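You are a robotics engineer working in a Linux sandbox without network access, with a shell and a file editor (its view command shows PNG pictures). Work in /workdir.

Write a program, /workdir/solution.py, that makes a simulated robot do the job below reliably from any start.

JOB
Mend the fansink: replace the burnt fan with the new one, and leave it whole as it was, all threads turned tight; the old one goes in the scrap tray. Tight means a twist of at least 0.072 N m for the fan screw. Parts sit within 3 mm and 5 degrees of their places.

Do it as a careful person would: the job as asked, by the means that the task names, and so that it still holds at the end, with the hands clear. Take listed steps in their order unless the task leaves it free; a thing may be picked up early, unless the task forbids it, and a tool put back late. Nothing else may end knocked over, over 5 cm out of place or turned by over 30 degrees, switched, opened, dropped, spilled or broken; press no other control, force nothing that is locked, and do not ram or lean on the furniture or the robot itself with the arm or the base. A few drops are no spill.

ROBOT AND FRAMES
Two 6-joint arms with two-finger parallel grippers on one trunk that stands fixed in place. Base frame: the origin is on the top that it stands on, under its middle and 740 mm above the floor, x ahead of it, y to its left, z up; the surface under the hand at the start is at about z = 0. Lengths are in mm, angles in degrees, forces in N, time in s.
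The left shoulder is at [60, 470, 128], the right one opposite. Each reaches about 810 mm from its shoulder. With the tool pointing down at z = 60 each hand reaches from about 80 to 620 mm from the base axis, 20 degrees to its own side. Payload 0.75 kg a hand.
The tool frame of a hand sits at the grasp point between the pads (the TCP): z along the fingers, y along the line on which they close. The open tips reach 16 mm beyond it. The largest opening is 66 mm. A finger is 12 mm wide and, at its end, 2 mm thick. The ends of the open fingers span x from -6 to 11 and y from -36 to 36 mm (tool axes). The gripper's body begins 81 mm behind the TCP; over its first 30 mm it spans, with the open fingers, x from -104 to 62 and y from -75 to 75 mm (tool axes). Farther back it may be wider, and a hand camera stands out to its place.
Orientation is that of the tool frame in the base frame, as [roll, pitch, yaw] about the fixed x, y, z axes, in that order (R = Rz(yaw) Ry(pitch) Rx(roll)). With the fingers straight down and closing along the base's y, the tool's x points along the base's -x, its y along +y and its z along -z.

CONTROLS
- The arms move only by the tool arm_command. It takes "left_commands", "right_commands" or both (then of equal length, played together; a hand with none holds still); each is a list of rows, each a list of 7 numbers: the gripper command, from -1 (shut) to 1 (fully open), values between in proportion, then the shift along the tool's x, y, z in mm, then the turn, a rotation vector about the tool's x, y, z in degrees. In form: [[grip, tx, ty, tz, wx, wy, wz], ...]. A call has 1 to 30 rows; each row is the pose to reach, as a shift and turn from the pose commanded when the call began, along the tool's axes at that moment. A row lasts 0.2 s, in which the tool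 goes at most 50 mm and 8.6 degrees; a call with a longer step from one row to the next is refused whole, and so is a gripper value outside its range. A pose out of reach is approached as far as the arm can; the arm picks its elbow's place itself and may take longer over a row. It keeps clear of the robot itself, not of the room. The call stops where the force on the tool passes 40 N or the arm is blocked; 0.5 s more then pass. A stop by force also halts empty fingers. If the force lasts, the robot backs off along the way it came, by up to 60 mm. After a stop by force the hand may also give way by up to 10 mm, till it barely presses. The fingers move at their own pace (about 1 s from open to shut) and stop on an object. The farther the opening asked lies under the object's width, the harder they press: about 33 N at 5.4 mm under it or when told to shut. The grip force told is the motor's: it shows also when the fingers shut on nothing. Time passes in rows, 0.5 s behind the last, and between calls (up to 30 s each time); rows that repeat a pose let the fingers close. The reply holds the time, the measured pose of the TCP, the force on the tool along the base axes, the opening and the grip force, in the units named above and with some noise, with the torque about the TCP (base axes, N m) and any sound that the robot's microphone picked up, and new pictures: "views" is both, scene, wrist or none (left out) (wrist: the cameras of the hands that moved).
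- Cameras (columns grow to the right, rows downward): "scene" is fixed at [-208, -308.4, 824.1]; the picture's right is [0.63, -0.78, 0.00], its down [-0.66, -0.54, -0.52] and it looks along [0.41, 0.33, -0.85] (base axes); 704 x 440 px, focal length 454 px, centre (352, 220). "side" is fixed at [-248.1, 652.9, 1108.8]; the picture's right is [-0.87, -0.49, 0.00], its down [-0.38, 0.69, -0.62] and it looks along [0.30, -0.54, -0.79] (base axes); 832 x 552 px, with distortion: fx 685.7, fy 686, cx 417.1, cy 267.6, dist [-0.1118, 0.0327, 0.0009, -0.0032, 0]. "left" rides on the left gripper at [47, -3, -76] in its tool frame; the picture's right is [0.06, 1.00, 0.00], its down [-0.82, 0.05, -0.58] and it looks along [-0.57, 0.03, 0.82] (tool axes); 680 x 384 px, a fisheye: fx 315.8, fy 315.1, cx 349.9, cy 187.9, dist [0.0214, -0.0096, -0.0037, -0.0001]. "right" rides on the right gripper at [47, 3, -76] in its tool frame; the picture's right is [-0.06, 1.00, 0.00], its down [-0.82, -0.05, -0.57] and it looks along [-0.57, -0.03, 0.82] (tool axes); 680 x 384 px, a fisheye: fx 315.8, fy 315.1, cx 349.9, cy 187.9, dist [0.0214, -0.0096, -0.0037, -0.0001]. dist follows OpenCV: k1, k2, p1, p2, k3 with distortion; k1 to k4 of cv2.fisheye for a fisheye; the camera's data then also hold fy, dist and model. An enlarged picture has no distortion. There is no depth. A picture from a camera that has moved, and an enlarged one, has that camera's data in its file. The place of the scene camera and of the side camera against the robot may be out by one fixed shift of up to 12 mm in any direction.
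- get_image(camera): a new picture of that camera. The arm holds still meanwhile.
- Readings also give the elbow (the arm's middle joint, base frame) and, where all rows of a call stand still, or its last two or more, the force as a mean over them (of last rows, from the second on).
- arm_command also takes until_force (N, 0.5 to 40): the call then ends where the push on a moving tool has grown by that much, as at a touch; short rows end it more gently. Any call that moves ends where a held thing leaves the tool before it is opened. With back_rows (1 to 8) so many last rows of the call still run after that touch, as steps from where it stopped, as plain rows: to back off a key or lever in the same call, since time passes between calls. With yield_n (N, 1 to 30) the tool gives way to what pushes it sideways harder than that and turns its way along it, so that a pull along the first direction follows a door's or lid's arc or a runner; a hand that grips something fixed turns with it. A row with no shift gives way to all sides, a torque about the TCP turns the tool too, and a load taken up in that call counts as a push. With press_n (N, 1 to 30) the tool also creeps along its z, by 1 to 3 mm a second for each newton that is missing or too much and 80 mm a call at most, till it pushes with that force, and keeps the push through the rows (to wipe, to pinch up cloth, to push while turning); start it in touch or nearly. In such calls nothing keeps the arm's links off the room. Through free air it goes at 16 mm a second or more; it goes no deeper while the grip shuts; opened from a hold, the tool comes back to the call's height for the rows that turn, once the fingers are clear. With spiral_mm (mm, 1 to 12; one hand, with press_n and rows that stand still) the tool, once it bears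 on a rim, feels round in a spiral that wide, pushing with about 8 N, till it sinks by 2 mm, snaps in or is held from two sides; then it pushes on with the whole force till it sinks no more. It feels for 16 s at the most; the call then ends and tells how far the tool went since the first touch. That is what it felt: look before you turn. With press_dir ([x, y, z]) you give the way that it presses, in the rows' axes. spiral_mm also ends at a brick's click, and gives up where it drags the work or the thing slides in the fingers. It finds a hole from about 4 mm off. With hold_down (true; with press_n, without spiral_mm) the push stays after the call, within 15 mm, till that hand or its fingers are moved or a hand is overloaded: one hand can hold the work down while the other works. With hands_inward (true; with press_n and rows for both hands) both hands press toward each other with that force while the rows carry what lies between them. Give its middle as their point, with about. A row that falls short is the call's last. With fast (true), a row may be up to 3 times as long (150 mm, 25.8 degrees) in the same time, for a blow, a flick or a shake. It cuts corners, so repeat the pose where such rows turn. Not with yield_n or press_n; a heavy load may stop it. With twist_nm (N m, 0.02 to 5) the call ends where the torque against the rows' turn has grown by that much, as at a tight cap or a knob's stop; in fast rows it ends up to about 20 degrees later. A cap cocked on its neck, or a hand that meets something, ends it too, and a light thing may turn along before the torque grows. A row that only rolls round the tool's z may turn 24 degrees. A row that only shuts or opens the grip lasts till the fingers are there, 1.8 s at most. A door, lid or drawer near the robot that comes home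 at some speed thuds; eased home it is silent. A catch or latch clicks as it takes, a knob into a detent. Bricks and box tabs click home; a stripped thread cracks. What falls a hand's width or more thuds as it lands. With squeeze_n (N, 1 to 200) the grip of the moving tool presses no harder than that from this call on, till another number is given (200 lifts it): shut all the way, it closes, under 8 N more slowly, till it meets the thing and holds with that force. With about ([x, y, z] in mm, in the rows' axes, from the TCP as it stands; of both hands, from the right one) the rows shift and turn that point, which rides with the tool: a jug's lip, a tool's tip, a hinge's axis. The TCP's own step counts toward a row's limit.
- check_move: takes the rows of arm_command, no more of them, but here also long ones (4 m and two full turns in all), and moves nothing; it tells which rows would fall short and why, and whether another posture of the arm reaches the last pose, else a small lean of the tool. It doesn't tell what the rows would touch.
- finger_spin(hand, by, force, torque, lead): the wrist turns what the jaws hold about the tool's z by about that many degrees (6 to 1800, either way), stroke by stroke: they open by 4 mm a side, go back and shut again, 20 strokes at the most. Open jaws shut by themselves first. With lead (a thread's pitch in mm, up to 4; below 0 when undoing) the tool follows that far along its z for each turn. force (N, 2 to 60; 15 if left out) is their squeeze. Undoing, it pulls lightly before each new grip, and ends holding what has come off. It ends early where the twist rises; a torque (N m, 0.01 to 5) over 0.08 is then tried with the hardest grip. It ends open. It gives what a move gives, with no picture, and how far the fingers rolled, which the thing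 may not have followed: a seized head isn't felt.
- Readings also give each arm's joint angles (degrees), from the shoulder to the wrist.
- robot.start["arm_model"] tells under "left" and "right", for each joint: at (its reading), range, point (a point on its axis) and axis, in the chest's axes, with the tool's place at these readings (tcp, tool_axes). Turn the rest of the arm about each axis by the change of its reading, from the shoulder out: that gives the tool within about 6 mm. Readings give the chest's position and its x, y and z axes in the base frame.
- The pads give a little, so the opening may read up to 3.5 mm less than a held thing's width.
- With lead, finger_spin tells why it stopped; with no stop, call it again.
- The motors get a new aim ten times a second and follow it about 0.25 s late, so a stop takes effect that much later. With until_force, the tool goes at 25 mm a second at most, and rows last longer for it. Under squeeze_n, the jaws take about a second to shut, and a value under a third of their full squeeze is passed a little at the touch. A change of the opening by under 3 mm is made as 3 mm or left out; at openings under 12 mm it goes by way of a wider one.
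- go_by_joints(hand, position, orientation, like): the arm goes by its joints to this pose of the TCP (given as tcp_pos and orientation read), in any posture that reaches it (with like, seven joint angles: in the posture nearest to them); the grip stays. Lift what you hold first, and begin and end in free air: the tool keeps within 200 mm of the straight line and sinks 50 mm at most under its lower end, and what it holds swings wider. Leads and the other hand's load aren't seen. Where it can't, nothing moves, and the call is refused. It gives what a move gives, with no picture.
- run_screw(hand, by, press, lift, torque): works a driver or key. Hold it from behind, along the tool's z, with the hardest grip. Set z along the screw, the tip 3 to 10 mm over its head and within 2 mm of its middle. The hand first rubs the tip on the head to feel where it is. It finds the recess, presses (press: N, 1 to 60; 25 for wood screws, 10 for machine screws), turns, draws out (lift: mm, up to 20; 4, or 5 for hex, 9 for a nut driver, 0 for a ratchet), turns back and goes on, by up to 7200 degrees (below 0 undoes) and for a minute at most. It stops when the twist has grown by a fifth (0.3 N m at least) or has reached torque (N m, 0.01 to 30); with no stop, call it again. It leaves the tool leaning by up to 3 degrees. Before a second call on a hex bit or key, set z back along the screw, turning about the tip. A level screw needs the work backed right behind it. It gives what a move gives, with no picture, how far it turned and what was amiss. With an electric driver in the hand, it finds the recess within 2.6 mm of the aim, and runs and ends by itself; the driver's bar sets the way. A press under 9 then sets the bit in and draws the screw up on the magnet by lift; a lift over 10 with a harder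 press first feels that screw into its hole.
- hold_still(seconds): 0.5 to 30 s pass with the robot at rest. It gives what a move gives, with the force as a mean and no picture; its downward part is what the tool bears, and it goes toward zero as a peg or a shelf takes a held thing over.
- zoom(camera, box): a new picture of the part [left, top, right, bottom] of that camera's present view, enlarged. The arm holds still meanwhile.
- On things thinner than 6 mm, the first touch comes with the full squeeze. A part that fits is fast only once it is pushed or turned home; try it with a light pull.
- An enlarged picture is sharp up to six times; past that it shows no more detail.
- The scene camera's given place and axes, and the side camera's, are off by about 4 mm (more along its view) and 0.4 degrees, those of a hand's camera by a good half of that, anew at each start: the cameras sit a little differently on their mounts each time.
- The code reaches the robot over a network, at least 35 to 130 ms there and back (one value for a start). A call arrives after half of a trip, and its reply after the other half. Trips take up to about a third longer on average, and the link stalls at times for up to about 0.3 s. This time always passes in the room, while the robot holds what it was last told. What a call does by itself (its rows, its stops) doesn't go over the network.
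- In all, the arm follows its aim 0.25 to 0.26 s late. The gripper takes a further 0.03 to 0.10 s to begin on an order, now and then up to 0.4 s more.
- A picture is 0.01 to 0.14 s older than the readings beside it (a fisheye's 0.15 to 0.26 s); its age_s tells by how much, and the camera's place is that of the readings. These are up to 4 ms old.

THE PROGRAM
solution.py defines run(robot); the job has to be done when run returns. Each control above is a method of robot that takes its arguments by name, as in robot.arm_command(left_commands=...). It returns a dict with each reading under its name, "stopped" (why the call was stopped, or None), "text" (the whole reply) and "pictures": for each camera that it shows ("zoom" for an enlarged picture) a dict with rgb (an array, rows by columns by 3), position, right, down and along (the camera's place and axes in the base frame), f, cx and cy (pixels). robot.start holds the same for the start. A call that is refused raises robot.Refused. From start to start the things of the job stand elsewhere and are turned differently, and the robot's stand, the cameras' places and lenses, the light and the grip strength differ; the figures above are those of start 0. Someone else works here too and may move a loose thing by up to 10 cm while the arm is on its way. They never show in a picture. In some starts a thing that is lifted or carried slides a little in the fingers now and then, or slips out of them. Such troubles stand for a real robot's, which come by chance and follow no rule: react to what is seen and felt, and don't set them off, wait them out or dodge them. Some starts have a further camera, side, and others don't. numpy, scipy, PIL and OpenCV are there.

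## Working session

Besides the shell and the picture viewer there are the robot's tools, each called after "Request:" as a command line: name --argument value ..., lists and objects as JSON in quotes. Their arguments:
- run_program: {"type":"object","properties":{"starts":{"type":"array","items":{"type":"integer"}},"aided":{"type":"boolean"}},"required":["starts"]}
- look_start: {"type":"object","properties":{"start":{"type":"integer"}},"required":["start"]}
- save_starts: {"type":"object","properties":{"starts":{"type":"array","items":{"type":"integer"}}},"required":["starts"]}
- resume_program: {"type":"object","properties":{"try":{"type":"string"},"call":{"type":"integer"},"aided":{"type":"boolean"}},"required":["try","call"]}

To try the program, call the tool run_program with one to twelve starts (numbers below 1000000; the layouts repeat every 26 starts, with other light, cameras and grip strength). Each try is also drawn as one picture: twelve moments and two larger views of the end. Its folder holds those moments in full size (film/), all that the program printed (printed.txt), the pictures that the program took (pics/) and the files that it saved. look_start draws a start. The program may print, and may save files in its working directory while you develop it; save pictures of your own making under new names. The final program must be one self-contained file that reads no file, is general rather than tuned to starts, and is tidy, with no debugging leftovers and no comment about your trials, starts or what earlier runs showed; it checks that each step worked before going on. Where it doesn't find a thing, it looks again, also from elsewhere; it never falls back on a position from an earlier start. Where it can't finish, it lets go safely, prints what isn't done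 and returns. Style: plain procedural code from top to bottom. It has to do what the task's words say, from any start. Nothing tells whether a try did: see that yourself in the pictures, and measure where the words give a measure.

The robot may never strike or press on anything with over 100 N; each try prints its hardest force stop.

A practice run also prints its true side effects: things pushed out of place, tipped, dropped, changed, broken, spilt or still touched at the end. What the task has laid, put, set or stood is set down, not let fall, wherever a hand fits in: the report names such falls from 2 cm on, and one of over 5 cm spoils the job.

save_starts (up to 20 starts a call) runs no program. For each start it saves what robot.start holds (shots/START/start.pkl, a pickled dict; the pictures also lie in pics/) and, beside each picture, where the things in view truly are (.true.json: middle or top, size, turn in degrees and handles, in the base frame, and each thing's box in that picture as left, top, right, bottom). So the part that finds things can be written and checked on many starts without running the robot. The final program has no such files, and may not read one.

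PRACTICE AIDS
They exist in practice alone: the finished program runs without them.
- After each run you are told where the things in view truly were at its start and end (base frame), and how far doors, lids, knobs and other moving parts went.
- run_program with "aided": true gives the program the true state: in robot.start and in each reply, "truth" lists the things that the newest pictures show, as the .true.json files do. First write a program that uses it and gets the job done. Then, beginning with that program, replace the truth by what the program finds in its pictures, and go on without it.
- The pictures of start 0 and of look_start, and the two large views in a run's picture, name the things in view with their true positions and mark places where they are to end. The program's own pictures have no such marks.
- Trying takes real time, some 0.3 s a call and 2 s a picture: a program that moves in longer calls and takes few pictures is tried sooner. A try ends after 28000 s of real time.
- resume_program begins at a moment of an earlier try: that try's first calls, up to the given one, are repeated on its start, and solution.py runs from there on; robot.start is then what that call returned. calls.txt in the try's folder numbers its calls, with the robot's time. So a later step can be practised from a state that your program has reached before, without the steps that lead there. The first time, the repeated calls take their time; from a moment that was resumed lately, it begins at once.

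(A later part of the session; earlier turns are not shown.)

Request:
run_program --starts '[90,91,92,93,94,95,96,97,98,99,100,101]'

```text
start 90: the simulator could not run this start; take another

start 91: the program ran to its end; ended at 789 s after 631 calls; force stops 0; side effects: none; picture: runs/057_start91/film.png
truly, at the start (base frame, mm): server heat sink middle [110.0, 0.0, 39.0], turned -90.0 degrees; new fan middle [112.0, -232.0, 13.0], turned -136.0 degrees; finger guard middle [110.0, 0.0, 66.0], turned -90.0 degrees; fan screw middle [134.0, -25.0, 54.0], turned -90.0 degrees; burnt fan middle [110.0, 0.0, 51.0], turned -90.0 degrees; scrap tray top [13.0, 253.0, 4.0], turned -91.0 degrees; cold plate leaflet middle [336.0, -210.0, 133.0], turned 90.0 degrees; fansink leaflet middle [338.0, 247.0, 133.0], turned -80.0 degrees; copper base plate middle [580.0, -160.0, 9.0], turned 90.0 degrees; manifold block middle [580.0, -305.0, 8.0], turned 90.0 degrees; dust cap middle [535.0, 171.0, 10.0], turned 90.0 degrees; fibre gasket middle [685.0, -160.0, 18.0], turned 90.0 degrees; dust cap middle [535.0, 229.0, 10.0], turned 90.0 degrees; hex driver middle [602.0, 340.0, 69.0], turned 90.0 degrees; skived fin insert middle [695.0, -25.0, 7.0], turned 90.0 degrees; hose fitting middle [615.0, 176.0, 23.0], turned 90.0 degrees
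truly, at the end (base frame, mm): server heat sink middle [110.0, 0.0, 39.0], turned -90.0 degrees; new fan middle [110.0, 0.0, 50.0], turned -90.0 degrees; finger guard middle [110.0, 0.0, 66.0], turned -90.0 degrees; fan screw middle [85.0, 24.0, 54.0], turned 100.0 degrees; fan screw middle [134.0, -25.0, 54.0], turned 102.0 degrees; burnt fan middle [10.0, 249.0, 17.0], turned -90.0 degrees; scrap tray top [13.0, 253.0, 4.0], turned -91.0 degrees; short cross screwdriver middle [-10.0, -231.0, 69.0], turned -90.0 degrees; scrap tray middle [13.0, 253.0, 18.0], turned -91.0 degrees; fansink leaflet middle [338.0, 247.0, 133.0], turned -80.0 degrees; cold plate leaflet middle [336.0, -210.0, 133.0], turned 90.0 degrees
The fansink is mended.

start 92: the program ran to its end; ended at 820 s after 671 calls; force stops 0; side effects: none; picture: runs/057_start92/film.png
truly, at the start (base frame, mm): server heat sink middle [110.0, 0.0, 39.0], turned -90.0 degrees; new fan middle [119.0, -133.0, 13.0], turned 170.0 degrees; finger guard middle [110.0, 0.0, 66.0], turned -90.0 degrees; fan screw middle [86.0, 24.0, 54.0], turned -90.0 degrees; fan screw middle [134.0, -25.0, 54.0], turned -90.0 degrees; burnt fan middle [110.0, 0.0, 51.0], turned -90.0 degrees; scrap tray top [106.0, 186.0, 4.0], turned -89.0 degrees; cold plate leaflet middle [336.0, -210.0, 133.0], turned 90.0 degrees; fansink leaflet middle [325.0, 282.0, 133.0], turned -88.0 degrees; copper base plate middle [580.0, -160.0, 9.0], turned 90.0 degrees; scrap tray middle [106.0, 186.0, 18.0], turned -89.0 degrees; dust cap middle [535.0, 171.0, 10.0], turned 90.0 degrees; manifold block middle [580.0, -305.0, 8.0], turned 90.0 degrees; dust cap middle [535.0, 229.0, 10.0], turned 90.0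 degrees; fibre gasket middle [685.0, -160.0, 18.0], turned 90.0 degrees; hose fitting middle [615.0, 176.0, 23.0], turned 90.0 degrees
truly, at the end (base frame, mm): server heat sink middle [110.0, 0.0, 39.0], turned -90.0 degrees; new fan middle [110.0, 0.0, 50.0], turned -90.0 degrees; finger guard middle [110.0, 0.0, 66.0], turned -90.0 degrees; fan screw middle [85.0, 24.0, 54.0], turned 78.0 degrees; fan screw middle [134.0, -25.0, 54.0], turned 116.0 degrees; burnt fan middle [112.0, 187.0, 17.0], turned -91.0 degrees; scrap tray top [106.0, 186.0, 4.0], turned -89.0 degrees; short cross screwdriver middle [-10.0, -230.0, 69.0], turned -90.0 degrees; fansink leaflet middle [325.0, 282.0, 133.0], turned -88.0 degrees; scrap tray middle [106.0, 186.0, 18.0], turned -89.0 degrees; cold plate leaflet middle [336.0, -210.0, 133.0], turned 90.0 degrees
The fansink is mended.

start 93: the program ran to its end; ended at 762 s after 627 calls; force stops 0; side effects: none; picture: runs/057_start93/film.png
truly, at the start (base frame, mm): server heat sink middle [110.0, 0.0, 39.0], turned -90.0 degrees; new fan middle [95.0, -197.0, 13.0], turned -79.0 degrees; finger guard middle [110.0, 0.0, 66.0], turned -90.0 degrees; burnt fan middle [110.0, 0.0, 51.0], turned -90.0 degrees; scrap tray top [7.0, 257.0, 4.0], turned -106.0 degrees; cold plate leaflet middle [335.0, -210.0, 133.0], turned 90.0 degrees; fansink leaflet middle [284.0, 320.0, 133.0], turned -97.0 degrees; dust cap middle [535.0, 229.0, 10.0], turned 90.0 degrees; dust cap middle [535.0, 171.0, 10.0], turned 90.0 degrees; hex driver middle [602.0, 340.0, 69.0], turned 90.0 degrees; hose fitting middle [615.0, 224.0, 23.0], turned 90.0 degrees; hose fitting middle [615.0, 176.0, 23.0], turned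 90.0 degrees; copper base plate middle [580.0, -160.0, 9.0], turned 90.0 degrees; manifold block middle [580.0, -305.0, 8.0], turned 90.0 degrees; socket screw middle [695.0, 245.0, 18.0], turned 90.0 degrees; short cross screwdriver middle [-10.0, -233.0, 69.0], turned -90.0 degrees
truly, at the end (base frame, mm): server heat sink middle [110.0, 0.0, 39.0], turned -90.0 degrees; new fan middle [110.0, -1.0, 50.0], turned -90.0 degrees; finger guard middle [110.0, -1.0, 66.0], turned -90.0 degrees; fan screw middle [85.0, 24.0, 54.0], turned 118.0 degrees; fan screw middle [134.0, -25.0, 54.0], turned 117.0 degrees; burnt fan middle [10.0, 257.0, 17.0], turned -90.0 degrees; scrap tray top [7.0, 257.0, 4.0], turned -106.0 degrees; short cross screwdriver middle [-10.0, -234.0, 69.0], turned -91.0 degrees; fansink leaflet middle [284.0, 320.0, 133.0], turned -97.0 degrees; scrap tray middle [7.0, 257.0, 18.0], turned -106.0 degrees; cold plate leaflet middle [335.0, -210.0, 133.0], turned 90.0 degrees
The fansink is mended.

start 94: the program ran to its end; ended at 815 s after 709 calls; force stops 0; side effects: none; picture: runs/057_start94/film.png
truly, at the start (base frame, mm): server heat sink middle [110.0, 0.0, 39.0], turned -90.0 degrees; new fan middle [134.0, -119.0, 13.0], turned -91.0 degrees; finger guard middle [110.0, 0.0, 66.0], turned -90.0 degrees; fan screw middle [86.0, 24.0, 54.0], turned -90.0 degrees; fan screw middle [134.0, -25.0, 54.0], turned -90.0 degrees; burnt fan middle [110.0, 0.0, 51.0], turned -90.0 degrees; scrap tray top [30.0, 204.0, 4.0], turned -91.0 degrees; cold plate leaflet middle [336.0, -210.0, 133.0], turned 90.0 degrees; fansink leaflet middle [317.0, 307.0, 133.0], turned -111.0 degrees; copper base plate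 middle [580.0, -160.0, 9.0], turned 90.0 degrees; dust cap middle [535.0, 171.0, 10.0], turned 90.0 degrees; dust cap middle [535.0, 229.0, 10.0], turned 90.0 degrees; manifold block middle [580.0, -305.0, 8.0], turned 90.0 degrees; hex driver middle [602.0, 340.0, 69.0], turned 90.0 degrees; scrap tray middle [30.0, 204.0, 18.0], turned -91.0 degrees; short cross screwdriver middle [-10.0, -233.0, 69.0], turned -90.0 degrees
truly, at the end (base frame, mm): server heat sink middle [110.0, 0.0, 39.0], turned -90.0 degrees; new fan middle [110.0, -1.0, 50.0], turned -90.0 degrees; finger guard middle [110.0, 0.0, 66.0], turned -90.0 degrees; fan screw middle [85.0, 24.0, 54.0], turned 97.0 degrees; fan screw middle [134.0, -25.0, 54.0], turned 133.0 degrees; burnt fan middle [35.0, 206.0, 17.0], turned -90.0 degrees; scrap tray top [30.0, 204.0, 4.0], turned -91.0 degrees; short cross screwdriver middle [-11.0, -230.0, 69.0], turned -91.0 degrees; fansink leaflet middle [317.0, 307.0, 133.0], turned -111.0 degrees; scrap tray middle [30.0, 204.0, 18.0], turned -91.0 degrees; cold plate leaflet middle [336.0, -210.0, 133.0], turned 90.0 degrees
The fansink is mended.

start 95: the program ran to its end; ended at 824 s after 701 calls; force stops 1, the hardest at 60 N; side effects: none; picture: runs/057_start95/film.png
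truly, at the start (base frame, mm): server heat sink middle [110.0, 0.0, 39.0], turned -90.0 degrees; new fan middle [176.0, -150.0, 13.0], turned -115.0 degrees; finger guard middle [110.0, 0.0, 66.0], turned -90.0 degrees; fan screw middle [86.0, 24.0, 54.0], turned -90.0 degrees; fan screw middle [134.0, -25.0, 54.0], turned -90.0 degrees; burnt fan middle [110.0, 0.0, 51.0], turned -90.0 degrees; scrap tray top [2.0, 195.0, 4.0], turned -87.0 degrees; cold plate leaflet middle [335.0, -209.0, 133.0], turned 90.0 degrees; fansink leaflet middle [298.0, 317.0, 133.0], turned -96.0 degrees; copper base plate middle [580.0, -160.0, 9.0], turned 90.0 degrees; dust cap middle [535.0, 171.0, 10.0], turned 90.0 degrees; dust cap middle [535.0, 229.0, 10.0], turned 90.0 degrees; manifold block middle [580.0, -305.0, 8.0], turned 90.0 degrees; short cross screwdriver middle [-10.0, -233.0, 69.0], turned -90.0 degrees; hex driver middle [602.0, 340.0, 69.0], turned 90.0 degrees; hose fitting middle [615.0, 176.0, 23.0], turned 90.0 degrees
truly, at the end (base frame, mm): server heat sink middle [110.0, 0.0, 39.0], turned -90.0 degrees; new fan middle [110.0, 0.0, 50.0], turned -90.0 degrees; finger guard middle [110.0, 0.0, 66.0], turned -90.0 degrees; fan screw middle [85.0, 24.0, 54.0], turned 118.0 degrees; fan screw middle [134.0, -25.0, 54.0], turned 110.0 degrees; burnt fan middle [1.0, 197.0, 17.0], turned -90.0 degrees; scrap tray top [2.0, 195.0, 4.0], turned -87.0 degrees; short cross screwdriver middle [-10.0, -230.0, 69.0], turned -90.0 degrees; fansink leaflet middle [298.0, 317.0, 133.0], turned -96.0 degrees; scrap tray middle [2.0, 195.0, 18.0], turned -87.0 degrees; cold plate leaflet middle [337.0, -206.0, 133.0], turned 90.0 degrees
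The fansink is mended.

start 96: the simulator could not run this start; take another

start 97: the program ran to its end; ended at 834 s after 712 calls; force stops 0; side effects: none; picture: runs/057_start97/film.png
truly, at the start (base frame, mm): server heat sink middle [110.0, 0.0, 39.0], turned -90.0 degrees; new fan middle [67.0, -248.0, 13.0], turned -16.0 degrees; finger guard middle [110.0, 0.0, 66.0], turned -90.0 degrees; fan screw middle [85.0, 24.0, 54.0], turned -90.0 degrees; fan screw middle [134.0, -25.0, 54.0], turned -90.0 degrees; burnt fan middle [110.0, 0.0, 51.0], turned -90.0 degrees; scrap tray top [45.0, 205.0, 4.0], turned -65.0 degrees; fansink leaflet middle [316.0, 294.0, 133.0], turned -74.0 degrees; cold plate leaflet middle [336.0, -210.0, 133.0], turned 90.0 degrees; dust cap middle [535.0, 171.0, 10.0], turned 90.0 degrees; dust cap middle [535.0, 229.0, 10.0], turned 90.0 degrees; manifold block middle [580.0, -305.0, 8.0], turned 90.0 degrees; hose fitting middle [615.0, 176.0, 23.0], turned 90.0 degrees; scrap tray middle [45.0, 205.0, 18.0], turned -65.0 degrees; hex driver middle [601.0, 341.0, 69.0], turned 90.0 degrees; hose fitting middle [615.0, 224.0, 23.0], turned 90.0 degrees
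truly, at the end (base frame, mm): server heat sink middle [110.0, 0.0, 39.0], turned -90.0 degrees; new fan middle [109.0, 0.0, 50.0], turned -90.0 degrees; finger guard middle [109.0, 0.0, 66.0], turned -90.0 degrees; fan screw middle [85.0, 24.0, 54.0], turned 121.0 degrees; fan screw middle [134.0, -25.0, 54.0], turned 111.0 degrees; burnt fan middle [48.0, 202.0, 17.0], turned -90.0 degrees; scrap tray top [45.0, 205.0, 4.0], turned -65.0 degrees; short cross screwdriver middle [-8.0, -232.0, 69.0], turned -90.0 degrees; fansink leaflet middle [316.0, 294.0, 133.0], turned -74.0 degrees; scrap tray middle [45.0, 205.0, 18.0], turned -65.0 degrees; cold plate leaflet middle [336.0, -210.0, 133.0], turned 90.0 degrees
The fansink is mended.

start 98: the program ran to its end; ended at 317 s after 216 calls; force stops 2, the hardest at 50 N; side effects: none; picture: runs/057_start98/film.png
truly, at the start (base frame, mm): server heat sink middle [110.0, 0.0, 39.0], turned -90.0 degrees; new fan middle [164.0, -176.0, 13.0], turned -175.0 degrees; finger guard middle [110.0, 0.0, 66.0], turned -90.0 degrees; fan screw middle [134.0, -25.0, 54.0], turned -90.0 degrees; burnt fan middle [110.0, 0.0, 51.0], turned -90.0 degrees; scrap tray top [108.0, 237.0, 4.0], turned -90.0 degrees; cold plate leaflet middle [336.0, -210.0, 133.0], turned 90.0 degrees; fansink leaflet middle [298.0, 331.0, 133.0], turned -89.0 degrees; copper base plate middle [580.0, -160.0, 9.0], turned 90.0 degrees; manifold block middle [580.0, -305.0, 8.0], turned 90.0 degrees; scrap tray middle [108.0, 237.0, 18.0], turned -90.0 degrees; dust cap middle [535.0, 171.0, 10.0], turned 90.0 degrees; dust cap middle [535.0, 229.0, 10.0], turned 90.0 degrees; fibre gasket middle [685.0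, -160.0, 18.0], turned 90.0 degrees; hex driver middle [602.0, 340.0, 69.0], turned 90.0 degrees; hose fitting middle [615.0, 176.0, 23.0], turned 90.0 degrees
truly, at the end (base frame, mm): server heat sink middle [110.0, 0.0, 39.0], turned -90.0 degrees; new fan middle [164.0, -176.0, 13.0], turned -175.0 degrees; finger guard middle [138.0, 112.0, 30.0], turned 94.0 degrees; fan screw middle [143.0, 200.0, 7.0], turned 37.0 degrees; burnt fan middle [137.0, 96.0, 30.0], turned 106.0 degrees; scrap tray top [108.0, 237.0, 4.0], turned -90.0 degrees; short cross screwdriver middle [-10.0, -233.0, 69.0], turned -90.0 degrees; fansink leaflet middle [298.0, 331.0, 133.0], turned -89.0 degrees; scrap tray middle [108.0, 237.0, 18.0], turned -90.0 degrees; cold plate leaflet middle [336.0, -210.0, 133.0], turned 90.0 degrees
Stopped: the guard was not found. Not done: put the burnt fan in the scrap tray, fit the new fan, put the guard back, run the screws in, tighten the screws and put the screwdriver back.

start 99: the program ran to its end; ended at 361 s after 268 calls; force stops 2, the hardest at 40 N; side effects: none; picture: runs/057_start99/film.png
truly, at the start (base frame, mm): server heat sink middle [110.0, 0.0, 39.0], turned -90.0 degrees; new fan middle [142.0, -141.0, 13.0], turned -59.0 degrees; finger guard middle [110.0, 0.0, 66.0], turned -90.0 degrees; burnt fan middle [110.0, 0.0, 51.0], turned -90.0 degrees; scrap tray top [5.0, 248.0, 4.0], turned -85.0 degrees; fansink leaflet middle [341.0, 231.0, 133.0], turned -89.0 degrees; cold plate leaflet middle [336.0, -210.0, 133.0], turned 90.0 degrees; hex driver middle [602.0, 340.0, 69.0], turned 90.0 degrees; copper base plate middle [580.0, -160.0, 9.0], turned 90.0 degrees; hose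 fitting middle [615.0, 224.0, 23.0], turned 90.0 degrees; manifold block middle [580.0, -305.0, 8.0], turned 90.0 degrees; fibre gasket middle [685.0, -160.0, 18.0], turned 90.0 degrees; scrap tray middle [5.0, 248.0, 18.0], turned -85.0 degrees; short cross screwdriver middle [-10.0, -233.0, 69.0], turned -90.0 degrees; skived fin insert middle [695.0, -25.0, 7.0], turned 90.0 degrees; skived fin insert middle [695.0, 50.0, 7.0], turned 90.0 degrees
truly, at the end (base frame, mm): server heat sink middle [4.0, 243.0, 35.0], turned -90.0 degrees; new fan middle [142.0, -141.0, 13.0], turned -59.0 degrees; finger guard middle [4.0, 244.0, 63.0], turned -90.0 degrees; fan screw middle [-21.0, 268.0, 53.0], turned 146.0 degrees; fan screw middle [28.0, 219.0, 53.0], turned 158.0 degrees; burnt fan middle [4.0, 244.0, 47.0], turned -90.0 degrees; scrap tray top [5.0, 248.0, 4.0], turned -85.0 degrees; short cross screwdriver middle [-10.0, -233.0, 69.0], turned -90.0 degrees; scrap tray middle [5.0, 248.0, 18.0], turned -85.0 degrees; fansink leaflet middle [341.0, 231.0, 133.0], turned -89.0 degrees; cold plate leaflet middle [336.0, -210.0, 133.0], turned 90.0 degrees
Stopped: the guard was not found. Not done: put the burnt fan in the scrap tray, fit the new fan, put the guard back, run the screws in, tighten the screws and put the screwdriver back.

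start 100: the program ran to its end; ended at 811 s after 641 calls; force stops 0; side effects: none; picture: runs/057_start100/film.png
truly, at the start (base frame, mm): server heat sink middle [110.0, 0.0, 39.0], turned -90.0 degrees; new fan middle [124.0, -143.0, 13.0], turned -119.0 degrees; finger guard middle [110.0, 0.0, 66.0], turned -90.0 degrees; burnt fan middle [110.0, 0.0, 51.0], turned -90.0 degrees; fansink leaflet middle [306.0, 294.0, 133.0], turned -84.0 degrees; cold plate leaflet middle [337.0, -210.0, 133.0], turned 90.0 degrees; dust cap middle [535.0, 171.0, 10.0], turned 90.0 degrees; dust cap middle [535.0, 229.0, 10.0], turned 90.0 degrees; manifold block middle [580.0, -305.0, 8.0], turned 90.0 degrees; scrap tray middle [49.0, 245.0, 18.0], turned -68.0 degrees; hex driver middle [601.0, 341.0, 69.0], turned 90.0 degrees; hose fitting middle [615.0, 176.0, 23.0], turned 90.0 degrees; hose fitting middle [615.0, 224.0, 23.0], turned 90.0 degrees; copper base plate middle [580.0, -160.0, 9.0], turned 90.0 degrees
truly, at the end (base frame, mm): server heat sink middle [110.0, 0.0, 39.0], turned -90.0 degrees; new fan middle [110.0, -1.0, 50.0], turned -90.0 degrees; finger guard middle [110.0, -1.0, 66.0], turned -90.0 degrees; fan screw middle [85.0, 24.0, 54.0], turned 105.0 degrees; fan screw middle [134.0, -25.0, 54.0], turned 97.0 degrees; burnt fan middle [49.0, 243.0, 17.0], turned -90.0 degrees; scrap tray top [49.0, 245.0, 4.0], turned -68.0 degrees; short cross screwdriver middle [-10.0, -232.0, 69.0], turned -90.0 degrees; fansink leaflet middle [306.0, 294.0, 133.0], turned -84.0 degrees; scrap tray middle [49.0, 245.0, 18.0], turned -68.0 degrees; cold plate leaflet middle [337.0, -210.0, 133.0], turned 90.0 degrees
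The fansink is mended.

start 101: the simulator could not run this start; take another
```

```bash
cd /workdir; for s in 95 98 99; do echo == $s; ls runs/057_start$s; ls runs/057_start$s/pics | wc -l; grep -vE '(arm_command|hold_still|zoom)$' runs/057_start$s/calls.txt | cut -c1-250 | head; done
```

```text
== 95
calls.txt
film
film.png
pics
printed.txt
solution.py
166
== 98
calls.txt
film
film.png
pics
printed.txt
solution.py
58
== 99
calls.txt
film
film.png
pics
printed.txt
solution.py
72
```

View /workdir/runs/057_start98/film.png

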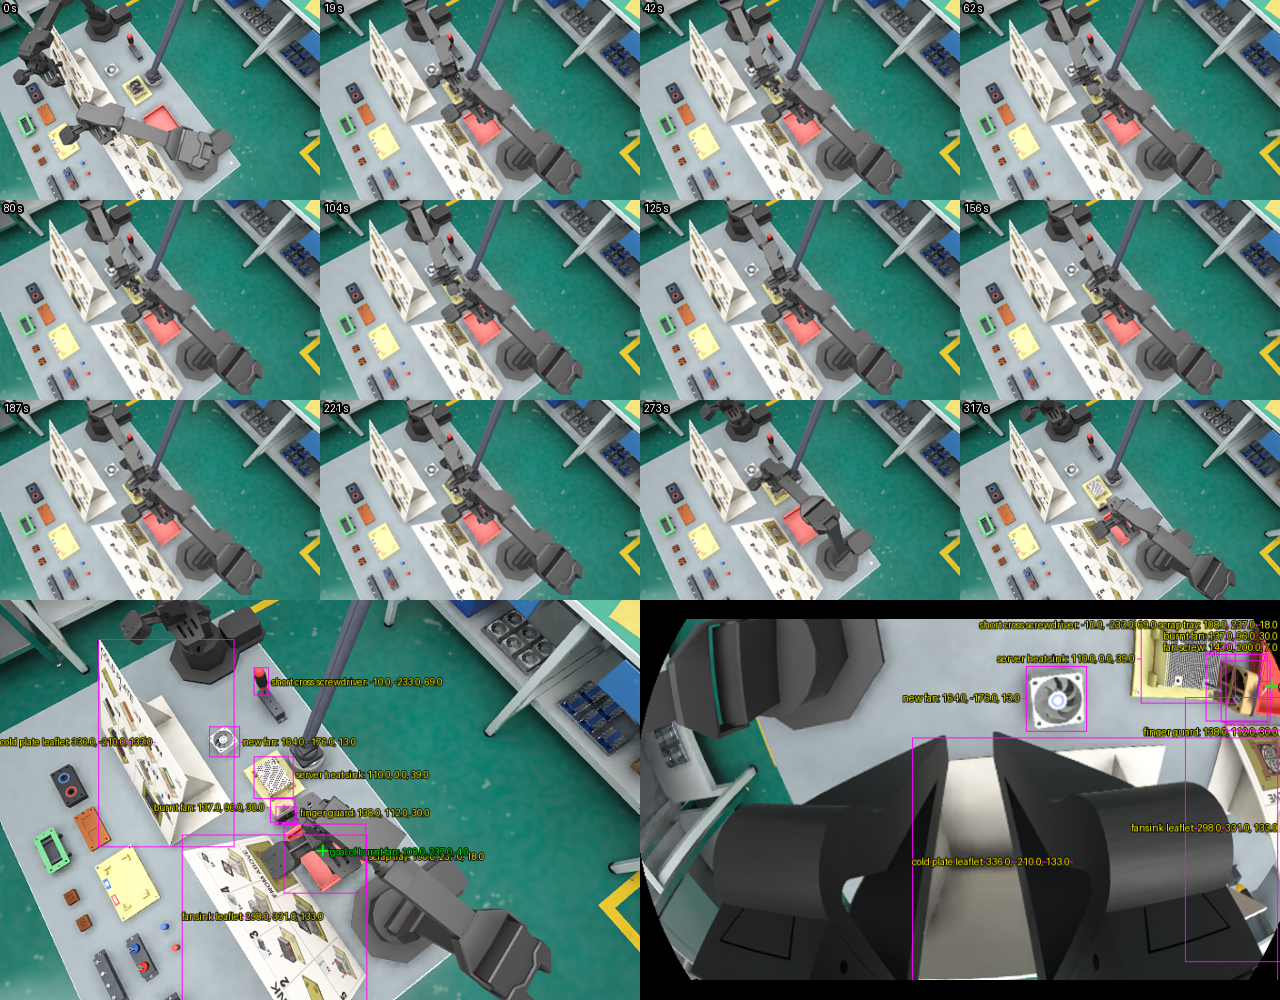

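```bash
cd /workdir; ls; ls runs | tail -30; wc -l src/*
```

```text
ba0.py
ba1.py
crop.py
dg.sh
drop.sh
drv.sh
e1.py
e2.py
e3.py
emb.py
fin.py
kin0.py
lf.sh
lg.py
lib0.py
mk.sh
mont.py
off.py
pics
runs
shots
solution.py
src
start0
sv.py
t1.py
t10.py
t11.py
t12.py
t13.py
t14.py
t15.py
t16.py
t17.py
t18.py
t19.py
t2.py
t20.py
t21.py
t22.py
t23.py
t24.py
t25.py
t26.py
t27.py
t28.py
t29.py
t3.py
t30.py
t31.py
t32.py
t33.py
t34.py
t35.py
t36.py
t37.py
t38.py
t39.py
t4.py
t40.py
t41.py
t42.py
t43.py
t44.py
t45.py
t5.py
t6.py
t60.py
t61.py
t62.py
t63.py
t64.py
t65.py
t66.py
t67.py
t68.py
t69.py
t7.py
t70.py
t71.py
t72.py
t8.py
t80.py
t81.py
t82.py
t83.py
t84.py
t85.py
t86.py
t87.py
t88.py
t89.py
t9.py
t90.py
tab.py
vis0.py
w
x0.py
x1.py
x10.py
x11.py
x12.py
x13.py
x14.py
x15.py
x16.py
x17.py
x18.py
x19.py
x2.py
x3.py
x4.py
x5.py
x6.py
x7.py
x8.py
x9.py
052_start51
053_start51
054_start51
055_start75
055_start76
055_start77
055_start79
055_start80
055_start81
055_start82
055_start83
055_start84
055_start85
056_start2
056_start37
056_start41
056_start52
056_start86
056_start87
056_start88
056_start89
057_start100
057_start91
057_start92
057_start93
057_start94
057_start95
057_start97
057_start98
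057_start99
   69 src/a_base.py
  238 src/b_arm.py
  215 src/c_eye.py
  130 src/d_parts.py
   33 src/dev.py
  225 src/e_find.py
  166 src/f_screws.py
  237 src/g_carry.py
  201 src/h_driver.py
  208 src/i_job.py
 1722 total
```

```bash
cd /workdir; cat src/i_job.py src/g_carry.py
```

```text
# ---------------------------------------------------------------- the job

def clear_the_bench(hand):
    """Rise over all that stands on the bench, drawing the hand in where the arm would not reach so high."""
    shoulder = hand["points"][0][:2]
    out = tip_of(hand)[:2] - shoulder
    move(hand, pointing_down((*(shoulder + out * min(1, 420 / norm(out))), 310), 180), step=25)


def park(hand):
    rise(hand, 130)
    travel(hand, pointing_down((120, 270 if hand["name"] == "left" else -270, 250), 180))


def let_go(hand):
    """Lower what the hand holds until it rests, open the fingers and take them away."""
    if hand["grip"] < 0 and hand["width"] > 20:
        move(hand, shifted(tool(hand), (0, 0, -tip_of(hand)[2])), step=4, until_force=12)
    roll(hand, OPENING if hand["width"] > 20 else AROUND_HEAD)
    rise(hand, tip_of(hand)[2] + 30, step=6)
    park(hand)


def on_jig(hand, jig, model, z):
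    """Look whether a part sits straight on the jig with its underside at z. Gives its pose, or None, and the view."""
    for height in (106, 122):
        view = over_jig(hand, jig, height)
        part, share = part_in(view, eye(hand, view), model, jig @ upright(0, 0, z), (8, 5, 3, 2, 2))
        off = gap(part, jig @ upright(0, 0, z))
        trace("on jig", model.__name__, share, off)
        if share > 0.5 and norm(off[:3]) < 2.5 and norm(off[3:]) < 3:
            return levelled(part, z), view
    return None, view


def undo_screws(hand, jig):
    """Turn both screws out of their threads; they stay in their holes. Gives their corners."""
    guard, view = on_jig(hand, jig, guard_edges, FAN_TOP)
    if guard is None:
        raise Trouble("no fansink sits in the jig")
    corners = screwed_corners(view, eye(hand, view), guard)
    for corner in corners:
        undo(hand, new_screw(jig, corner, 0.0))
    return corners


def carry_to_tray(hand, load, tray):
    """Set a load down in the middle of the tray. Gives the tray's pose."""
    for _ in range(4):
        place = upright(*tray[:2, 3], TRAY_FLOOR - load["bottom"], yaw_of(load_at(hand, load)))
        carry(hand, load, place, 70)
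        view = without_load(hand, load, see_load(hand, load))
        if tray_is_at(view, eye(hand, view), tray):
            carry(hand, load, place, 10, step=12)
            see_load(hand, load)
            steer(hand, load, place, -2, across=3, height=1.0, angle=1.0, tries=3)
            trace("set down", gap(place, load_at(hand, load)), hand["force"])
            release(hand, 22)
            return tray
        tray = seek(hand, "scrap tray", tray_edges, (0,), 0.7, 180, lambda view: without_load(hand, load, view))[0]
    raise Trouble("the scrap tray is not where it was seen")


def scrap_old_fan(hand, jig):
    """Set the burnt fan, with the guard and the loose screws on it, in the tray. Gives where the guard lies."""
    over_jig(hand, jig, 125, 10, 30)
    tray = seek(hand, "scrap tray", tray_edges, (0,), 0.7, 180)[0]
    guard = on_jig(hand, jig, guard_edges, FAN_TOP)[0]
    if guard is None:
        raise Trouble("the guard is not in its place")
    for _ in range(4):
        try:
            load = take(hand, guard, guard_edges, (-FAN_HEIGHT, GUARD_HEIGHT), -12)
            draw_off(hand, load, PIN_TOP - SINK_TOP + 3)
            rise(hand, PIN_TOP + 28)
            view = see_load(hand, load)
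            under = load_at(hand, load) @ upright(0, 0, -FAN_TOP)
            if part_in(view, eye(hand, view), fin_edges, under, (4, 3, 2), SEATED)[1] > 0.6:
                raise Trouble("the heat sink comes up with the burnt fan")
            tray = carry_to_tray(hand, load, tray)
        except Lost as trouble:
            trace("LOST", trouble)
            back_off(hand)
        guard = find_guard(hand, upright(*tip_of(hand)[:2], FAN_HEIGHT + TRAY_FLOOR))[0]
        if guard[2, 3] < FAN_HEIGHT - 5:
            raise Trouble("the guard has fallen off the burnt fan")
        if (np.abs(apply(inv(tray), guard[:3, 3])) < (45, 30, TRAY_RIM)).all():
            return guard
    raise Trouble("the burnt fan does not get into the tray")


def check_sink(hand, jig):
    view = over_jig(hand, jig, 95)
    if part_in(view, eye(hand, view), fin_edges, jig, (4, 3, 2), SEATED)[1] < 0.7:
        raise Trouble("the heat sink does not sit in its jig")


def fit_new_fan(hand, jig):
    """Put the new fan on the heat sink's pins, the same way round as the old one. Gives its pose there."""
    on_pins = None
    for _ in range(10):
        try:
            roll(hand, OPENING)
            fan, handles = find_new_fan(hand) if on_pins is None else (on_pins, [])
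            if fan is None:
                set_right(hand, jig, find_tumbled_fan(hand, jig))
                continue
            facing, place = plan_grasp(hand, fan, jig @ upright(0, 0, SINK_TOP), (90, -90, 180), handles)
            load = take(hand, fan, fan_edges, (0, FAN_HEIGHT), 13, facing)
            if on_pins is not None:
                draw_off(hand, load, PIN_TOP - SINK_TOP + 3)
            rise(hand, PIN_TOP + 28)
            fit_on(hand, load, jig, place, PIN_TOP - SINK_TOP)
        except Lost as trouble:
            trace("LOST", trouble)
            back_off(hand)
        on_pins, view = on_jig(hand, jig, fan_edges, SINK_TOP)
        if on_pins is not None:
            on_pins = by_its_blades(view, eye(hand, view), on_pins)
            if abs(yaw_of(inv(jig) @ on_pins)) < 45:
                return on_pins
    raise Trouble("the new fan does not get onto the heat sink")


def return_guard(hand, jig, guard, fan, corners):
    """Lift the guard, with the screws hanging in it, off the burnt fan and onto the new one."""
    for _ in range(4):
        try:
            guard, view = find_guard(hand, guard)
            guard = guard @ upright(0, 0, 0, -90 * round(yaw_of(guard) / 90))
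            if (screwed_corners(view, eye(hand, view), guard) != corners).any():
                guard = guard @ upright(0, 0, 0, 90 if yaw_of(guard) < 0 else -90)
            facing, place = plan_grasp(hand, guard, shifted(fan, (0, 0, FAN_HEIGHT)), (180,), [])
            load = take(hand, guard, guard_edges, (0, GUARD_HEIGHT), 2.2, facing, play=0.6)
            draw_off(hand, load, 30)
            fit_on(hand, load, jig, place, SCREW_LENGTH - GUARD_HEIGHT)
        except Lost as trouble:
            trace("LOST", trouble)
            back_off(hand)
        if on_jig(hand, jig, guard_edges, FAN_TOP)[0] is not None:
            return
    raise Trouble("the guard does not get onto the new fan")


def run_screws_in(hand, jig, corners):
    over_jig(hand, jig, 110)
    for corner in corners:
        run_in(hand, new_screw(jig, corner, THREAD_DEPTH))


def tighten_screws(hand, jig, corners):
    """Tighten the screws with the driver, which is put back and taken anew if it will not work."""
    loose = list(corners)
    for _ in range(4):
        driver = take_driver(hand)
        while loose and drive_tight(hand, driver, jig, loose[0]):
            loose.pop(0)
        put_driver_back(hand, driver)
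        if not loose:
            return
    raise Trouble("a screw does not get tight")


def run(robot):
    left, right = new_hand(robot, "left"), new_hand(robot, "right")
    to_do = ["undo the screws", "put the burnt fan in the scrap tray", "fit the new fan", "put the guard back",
             "run the screws in", "tighten the screws and put the screwdriver back"]
    try:
        clear_the_bench(left)
        clear_the_bench(right)
        travel(left, lookouts(left)[0])
        calibrate_mount(left, look(left, WIDE_BOX))
        jig = find_jig(right)
        corners = undo_screws(right, jig)
        to_do.pop(0)
        park(right)
        save("s1.pkl", left, right, jig, corners)
        guard = scrap_old_fan(left, jig)
        to_do.pop(0)
        park(left)
        save("s2.pkl", left, right, jig, corners, guard)
        check_sink(right, jig)
        fan = fit_new_fan(right, jig)
        to_do.pop(0)
        park(right)
        save("s3.pkl", left, right, jig, corners, guard, fan)
        return_guard(left, jig, guard, fan, corners)
        to_do.pop(0)
        park(left)
        save("s4.pkl", left, right, jig, corners)
        run_screws_in(right, jig, corners)
        to_do.pop(0)
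        save("s5.pkl", left, right, jig, corners)
        tighten_screws(right, jig, corners)
        if on_jig(right, jig, guard_edges, FAN_TOP)[0] is None:
            raise Trouble("the fansink does not sit straight in its jig")
        park(right)
        print("The fansink is mended.")
    except (Trouble, robot.Refused) as trouble:
        trace("TROUBLE", trouble)
        print(f"Stopped: {trouble}. Not done: {', '.join(to_do)}.")
        for hand in (left, right):
            try:
                let_go(hand)
            except (Trouble, robot.Refused) as trouble:
                print(f"The {hand['name']} hand could not be taken away: {trouble}.")


# ---------------------------------------------------------------- taking, carrying and fitting parts

BODY_MIDDLE, BODY_HALF = np.array([-21.0, 0.0]), np.array([83.0, 75.0])    # the gripper's body in the tool frame
TRUNK_RADIUS = 20.0
FREE_UP_TO = 300.0                     # further ahead stand the leaflets


class Lost(Trouble):
    """A part is no longer where the hand expects it."""


def grasp_pose(part, height, facing):
    """The tool astride a square part, with the fingers' ends at this height over its underside."""
    facing = facing + wrap(yaw_of(part) - facing, 90)
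    return pointing_down(apply(part, (0, 0, height)), facing) @ frame(p=(-2, 0, 0))


def room_for(grasp, handles):
    """How far the gripper's body stays from the trunk, from upright handles and from the bench's far half."""
    posts = np.array([(0, 0, TRUNK_RADIUS)] + [(x, y, HANDLE_RADIUS) for x, y in handles])
    beside = np.abs(apply(inv(grasp), posts)[:, :2] - BODY_MIDDLE) - BODY_HALF
    ahead = apply(grasp, (*BODY_MIDDLE, 0))[0] + np.abs(grasp[0, :2]) @ BODY_HALF
    return min(*(norm(np.maximum(beside, 0), axis=1) + np.minimum(beside.max(1), 0) - posts[:, 2]), FREE_UP_TO - ahead)


def plan_grasp(hand, part, place, turns, handles):
    """The facing with which to take a part, and its place: turned by one of `turns` only where room is lacking."""
    plans = []
    for extra in (0, *turns):
        for at_place in (90, 180, 270):
            facing = (at_place + yaw_of(part) - extra) % 360
            grasp = grasp_pose(part, 0, facing)
            if min(wrist_room(hand, grasp), wrist_room(hand, grasp_pose(place, 0, at_place))) > 8:
                room = room_for(grasp, handles)
                awkward = abs(at_place - 180) / 30 + (facing - 180) ** 2 / 2000 + 30 * bool(extra) + abs(extra) / 9
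                plans.append((min(room, 20) + 10 * min(room, 0) - awkward, facing, extra))
    if not plans:
        raise Trouble("the wrist cannot take a part the right way round")
    _, facing, extra = max(plans)
    trace("plan", facing, extra, yaw_of(part))
    return facing, place @ upright(0, 0, 0, extra)


def holds_part(hand):
    return hand["grip"] < 0 and 2 * HALF - 5 < hand["width"] < 2 * HALF + 3


def check_hold(hand):
    if not holds_part(hand):
        raise Lost("a part slipped out of the fingers")


def take(hand, part, model, extent, height, facing=180, play=1.5):
    """Take a part by two sides. Gives the load: its model, its extent in z and its pose in the tool frame."""
    bottom, top = extent
    roll(hand, OPENING)
    for _ in range(3):
        travel(hand, grasp_pose(part, top + 10, facing), step=20)
        view = look(hand)
        seen, share = part_in(view, eye(hand, view), model, part, (14, 9, 6, 4, 3, 2))
        trace("take", share, gap(seen, part))
        if share < 0.5:
            raise Lost("a part is not where it was")
        shift, part = norm(gap(seen, part)), levelled(seen, seen[2, 3])
        if shift < 5:
            break
    for z, room in ((top + 6, 3.0), (height, play)):
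        goal = grasp_pose(part, z, facing)
        settle(hand, goal, across=0.9, height=room, angle=1.0)
        miss = apply(goal, TIP) - tip_of(hand)
        if norm(miss[:2]) > 2.5 or abs(miss[2]) > 2 * room:
            break
    else:
        roll(hand, 0)
    if not holds_part(hand):
        roll(hand, OPENING)
        rise(hand, part[2, 3] + top + 30, step=6)
        raise Lost("the fingers missed a part")
    load = {"model": model, "top": top, "bottom": bottom, "pose": inv(tool(hand)) @ part}
    see_load(hand, load)
    return load


def see_load(hand, load):
    """Measure how a part sits in the fingers. Gives the view."""
    check_hold(hand)
    view = look(hand)
    check_hold(hand)
    pose, share = part_in(view, hand["mount"], load["model"], load["pose"], stiffness=HANGING)
    trace("load", share, gap(pose, load["pose"]), truths("finger guard", "new fan", "burnt fan", "fan screw"))
    if share > 0.35:
        load["pose"] = pose
    return view


def without_load(hand, load, view):
    edge = HALF + 2.5
    low, high = (-edge, -edge, load["bottom"] - 1), (edge, edge, load["top"] + 4)
    return hide_box(view, inv(hand["mount"]) @ load["pose"], low, high)


def load_at(hand, load):
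    return tool(hand) @ load["pose"]


def steer(hand, load, place, above, **limits):
    """Nudge a held part to a height above a place. Tells whether it got there."""
    point = apply(load["pose"], (0, 0, load["bottom"]))
    there = settle(hand, shifted(place, (0, 0, above)) @ inv(load["pose"]), point, **limits)
    check_hold(hand)
    return there


def carry(hand, load, place, above, step=25.0):
    travel(hand, shifted(place, (0, 0, above)) @ inv(load["pose"]), step)
    check_hold(hand)


def draw_off(hand, load, by):
    """Lift a held part straight up off pins or screws."""
    place = load_at(hand, load)
    steer(hand, load, place, by, across=1.0, height=2.5, angle=1.2, pace=4.0, tries=5)


def release(hand, clear):
    roll(hand, OPENING)
    settle(hand, shifted(tool(hand), (0, 0, clear)), across=1.5, height=4.0, angle=2.0, pace=5.0, tries=3)
    rise(hand, tip_of(hand)[2] + 25)


def back_off(hand):
    """Take the empty hand up and open it."""
    rise(hand, 115)
    roll(hand, OPENING)


def fit_on(hand, load, jig, place, touch):
    """Lower a held part onto its place on the jig; its holes or screws meet theirs at the height `touch` above it."""
    carry(hand, load, place, touch + 9)
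    for _ in range(5):
        view = without_load(hand, load, see_load(hand, load))
        if not locate(hand, jig, view, steady=True):
            carry(hand, load, place, touch + 25)
            continue
        if norm(gap(place, load_at(hand, load))[:2]) > 5:
            carry(hand, load, place, touch + 7)
        steer(hand, load, place, touch + 2.5, across=0.5, height=1.0, angle=0.6)
        before = load["pose"]
        see_load(hand, load)
        if norm(gap(before, load["pose"])) > 0.7:
            continue
        entered = steer(hand, load, place, touch - 4.5, across=0.6, height=1.2, pace=1.5, tries=5) \
            or gap(place, load_at(hand, load))[2] > 3 - touch
        trace("entered", entered, gap(place, load_at(hand, load)), hand["force"])
        if entered:
            steer(hand, load, place, 7.5, across=0.7, height=1.5, tries=5)
            steer(hand, load, place, 0, across=0.9, height=0.6, pace=2.0, tries=4)
            see_load(hand, load)
            trace("home", gap(place, load_at(hand, load)), hand["force"])
            if gap(place, load_at(hand, load))[2] > -2:
                release(hand, load["top"] - apply(inv(load["pose"]), TIP)[2] + 4)
                return
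        steer(hand, load, place, touch + 6, across=1.5, height=2.5, tries=4)
    raise Trouble("a part does not go onto its place")


# ---------------------------------------------------------------- setting a fallen fan right

LEAN = 40                              # as far as the hand leans without nearing the bench


def leaned(pose, by):
    """The tool tipped about its fingers' ends, with its body away from the right shoulder."""
    return pose @ frame(turn([0, -by * np.sign(pose[1, 0]), 0]), TIP) @ frame(p=-TIP)


def grasp_across(hand, jig, fan):
    """The best pose with the fingers' ends either side of a tumbled fan's middle."""
    pins, plans = apply(jig, np.c_[CORNERS, np.full(4, PIN_TOP)])[:, :2], []
    for y in (*fan[:3, :2].T, *-fan[:3, :2].T):
        x = np.cross(y, (0, 0, -1)) / max(norm(y[:2]), 1e-6)
        grasp = frame(np.c_[x, y, np.cross(x, y)], apply(fan, FAN_MIDDLE)) @ frame(p=-TIP)
        if abs(y[2]) < 0.72 and wrist_room(hand, grasp) > 8:
            ends = apply(grasp, [TIP + [0, side * OPENING / 2, 0] for side in (-1, 1)])[:, None, :2]
            room = min(room_for(grasp, []), norm(ends - pins, axis=2).min() - 9, 10)
            plans.append((room - 100 * abs(y[2]) - x[0], grasp))
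    if not plans:
        raise Trouble("the fallen fan cannot be reached")
    return max(plans, key=lambda plan: plan[0])[1]


def take_tumbled(hand, fan, grasp):
    """Take a tumbled fan. Gives its pose in the tool frame."""
    pose, model = inv(grasp) @ fan, tumbled_fan_edges
    travel(hand, grasp @ frame(p=(0, 0, -55)), step=20)
    view = look(hand)
    fan, share = part_in(view, eye(hand, view), model, fan, (20, 14, 9, 6, 4, 3, 2), HANGING)
    trace("take tumbled", share, gap(fan @ inv(pose), grasp))
    for back in (40, 20, 0):
        if share < 0.5 or not settle(hand, fan @ inv(pose) @ frame(p=(0, 0, -back)), across=1.0, height=1.5, angle=1.5):
            raise Lost("the fingers do not get round the fan")
    roll(hand, 0)
    check_hold(hand)
    view = look(hand)
    half_turn = frame(turn([0, 180, 0]), TIP) @ frame(p=-TIP)
    top_to_camera = max((pose, half_turn @ pose), key=lambda way: (inv(way) @ hand["mount"])[2, 3])
    pose = part_in(view, hand["mount"], model, top_to_camera, stiffness=HANGING)[0]
    trace("side", shows_ring(view, hand["mount"], pose), truths("new fan"))
    return pose if shows_ring(view, hand["mount"], pose) else half_turn @ pose


def set_right(hand, jig, fan):
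    """Set a tumbled fan down on the free bench, turned toward face up as far as the hand can lean."""
    spot, middle = apply(jig, (18, -210, 0)), apply(fan, FAN_MIDDLE)
    if fan[2, 2] < -0.9 and norm((middle - spot)[:2]) < 25:
        grasp = leaned(pointing_down(middle, 100 + wrap(yaw_of(fan) - 100, 90)), LEAN)
    else:
        grasp = grasp_across(hand, jig, fan)
    pose = take_tumbled(hand, fan, grasp)
    rise(hand, 120)
    ways = [(facing, lean) for facing in (100, 280) for lean in range(0, LEAN + 1, 5)]
    facing, lean = max(ways, key=lambda way: (leaned(pointing_down(spot, way[0]), way[1]) @ pose)[2, 2])
    goal = leaned(pointing_down(spot, facing), lean)
    if (goal @ pose)[2, 2] < -0.5:
        goal = pointing_down(spot, facing)
    lowest = apply(goal @ pose, FAN_MIDDLE)[2] - np.abs((goal @ pose)[2, :3]) @ [HALF, HALF, FAN_HEIGHT / 2]
    trace("set right", facing, lean, float(np.degrees(np.arccos((goal @ pose)[2, 2]))), float(lowest))
    travel(hand, pointing_down(spot + [0, 0, 120], facing), step=25)
    move(hand, shifted(goal, (0, 0, 90)), shifted(goal, (0, 0, 12 - lowest)), step=15)
    check_hold(hand)
    move(hand, shifted(goal, (0, 0, -10 - lowest)), step=2, until_force=10)
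    trace("down", float(tip_of(hand)[2] + lowest), hand["force"])
    roll(hand, OPENING)
    move(hand, tool(hand) @ frame(p=(0, 0, -55)), step=8)
    rise(hand, 120)
```

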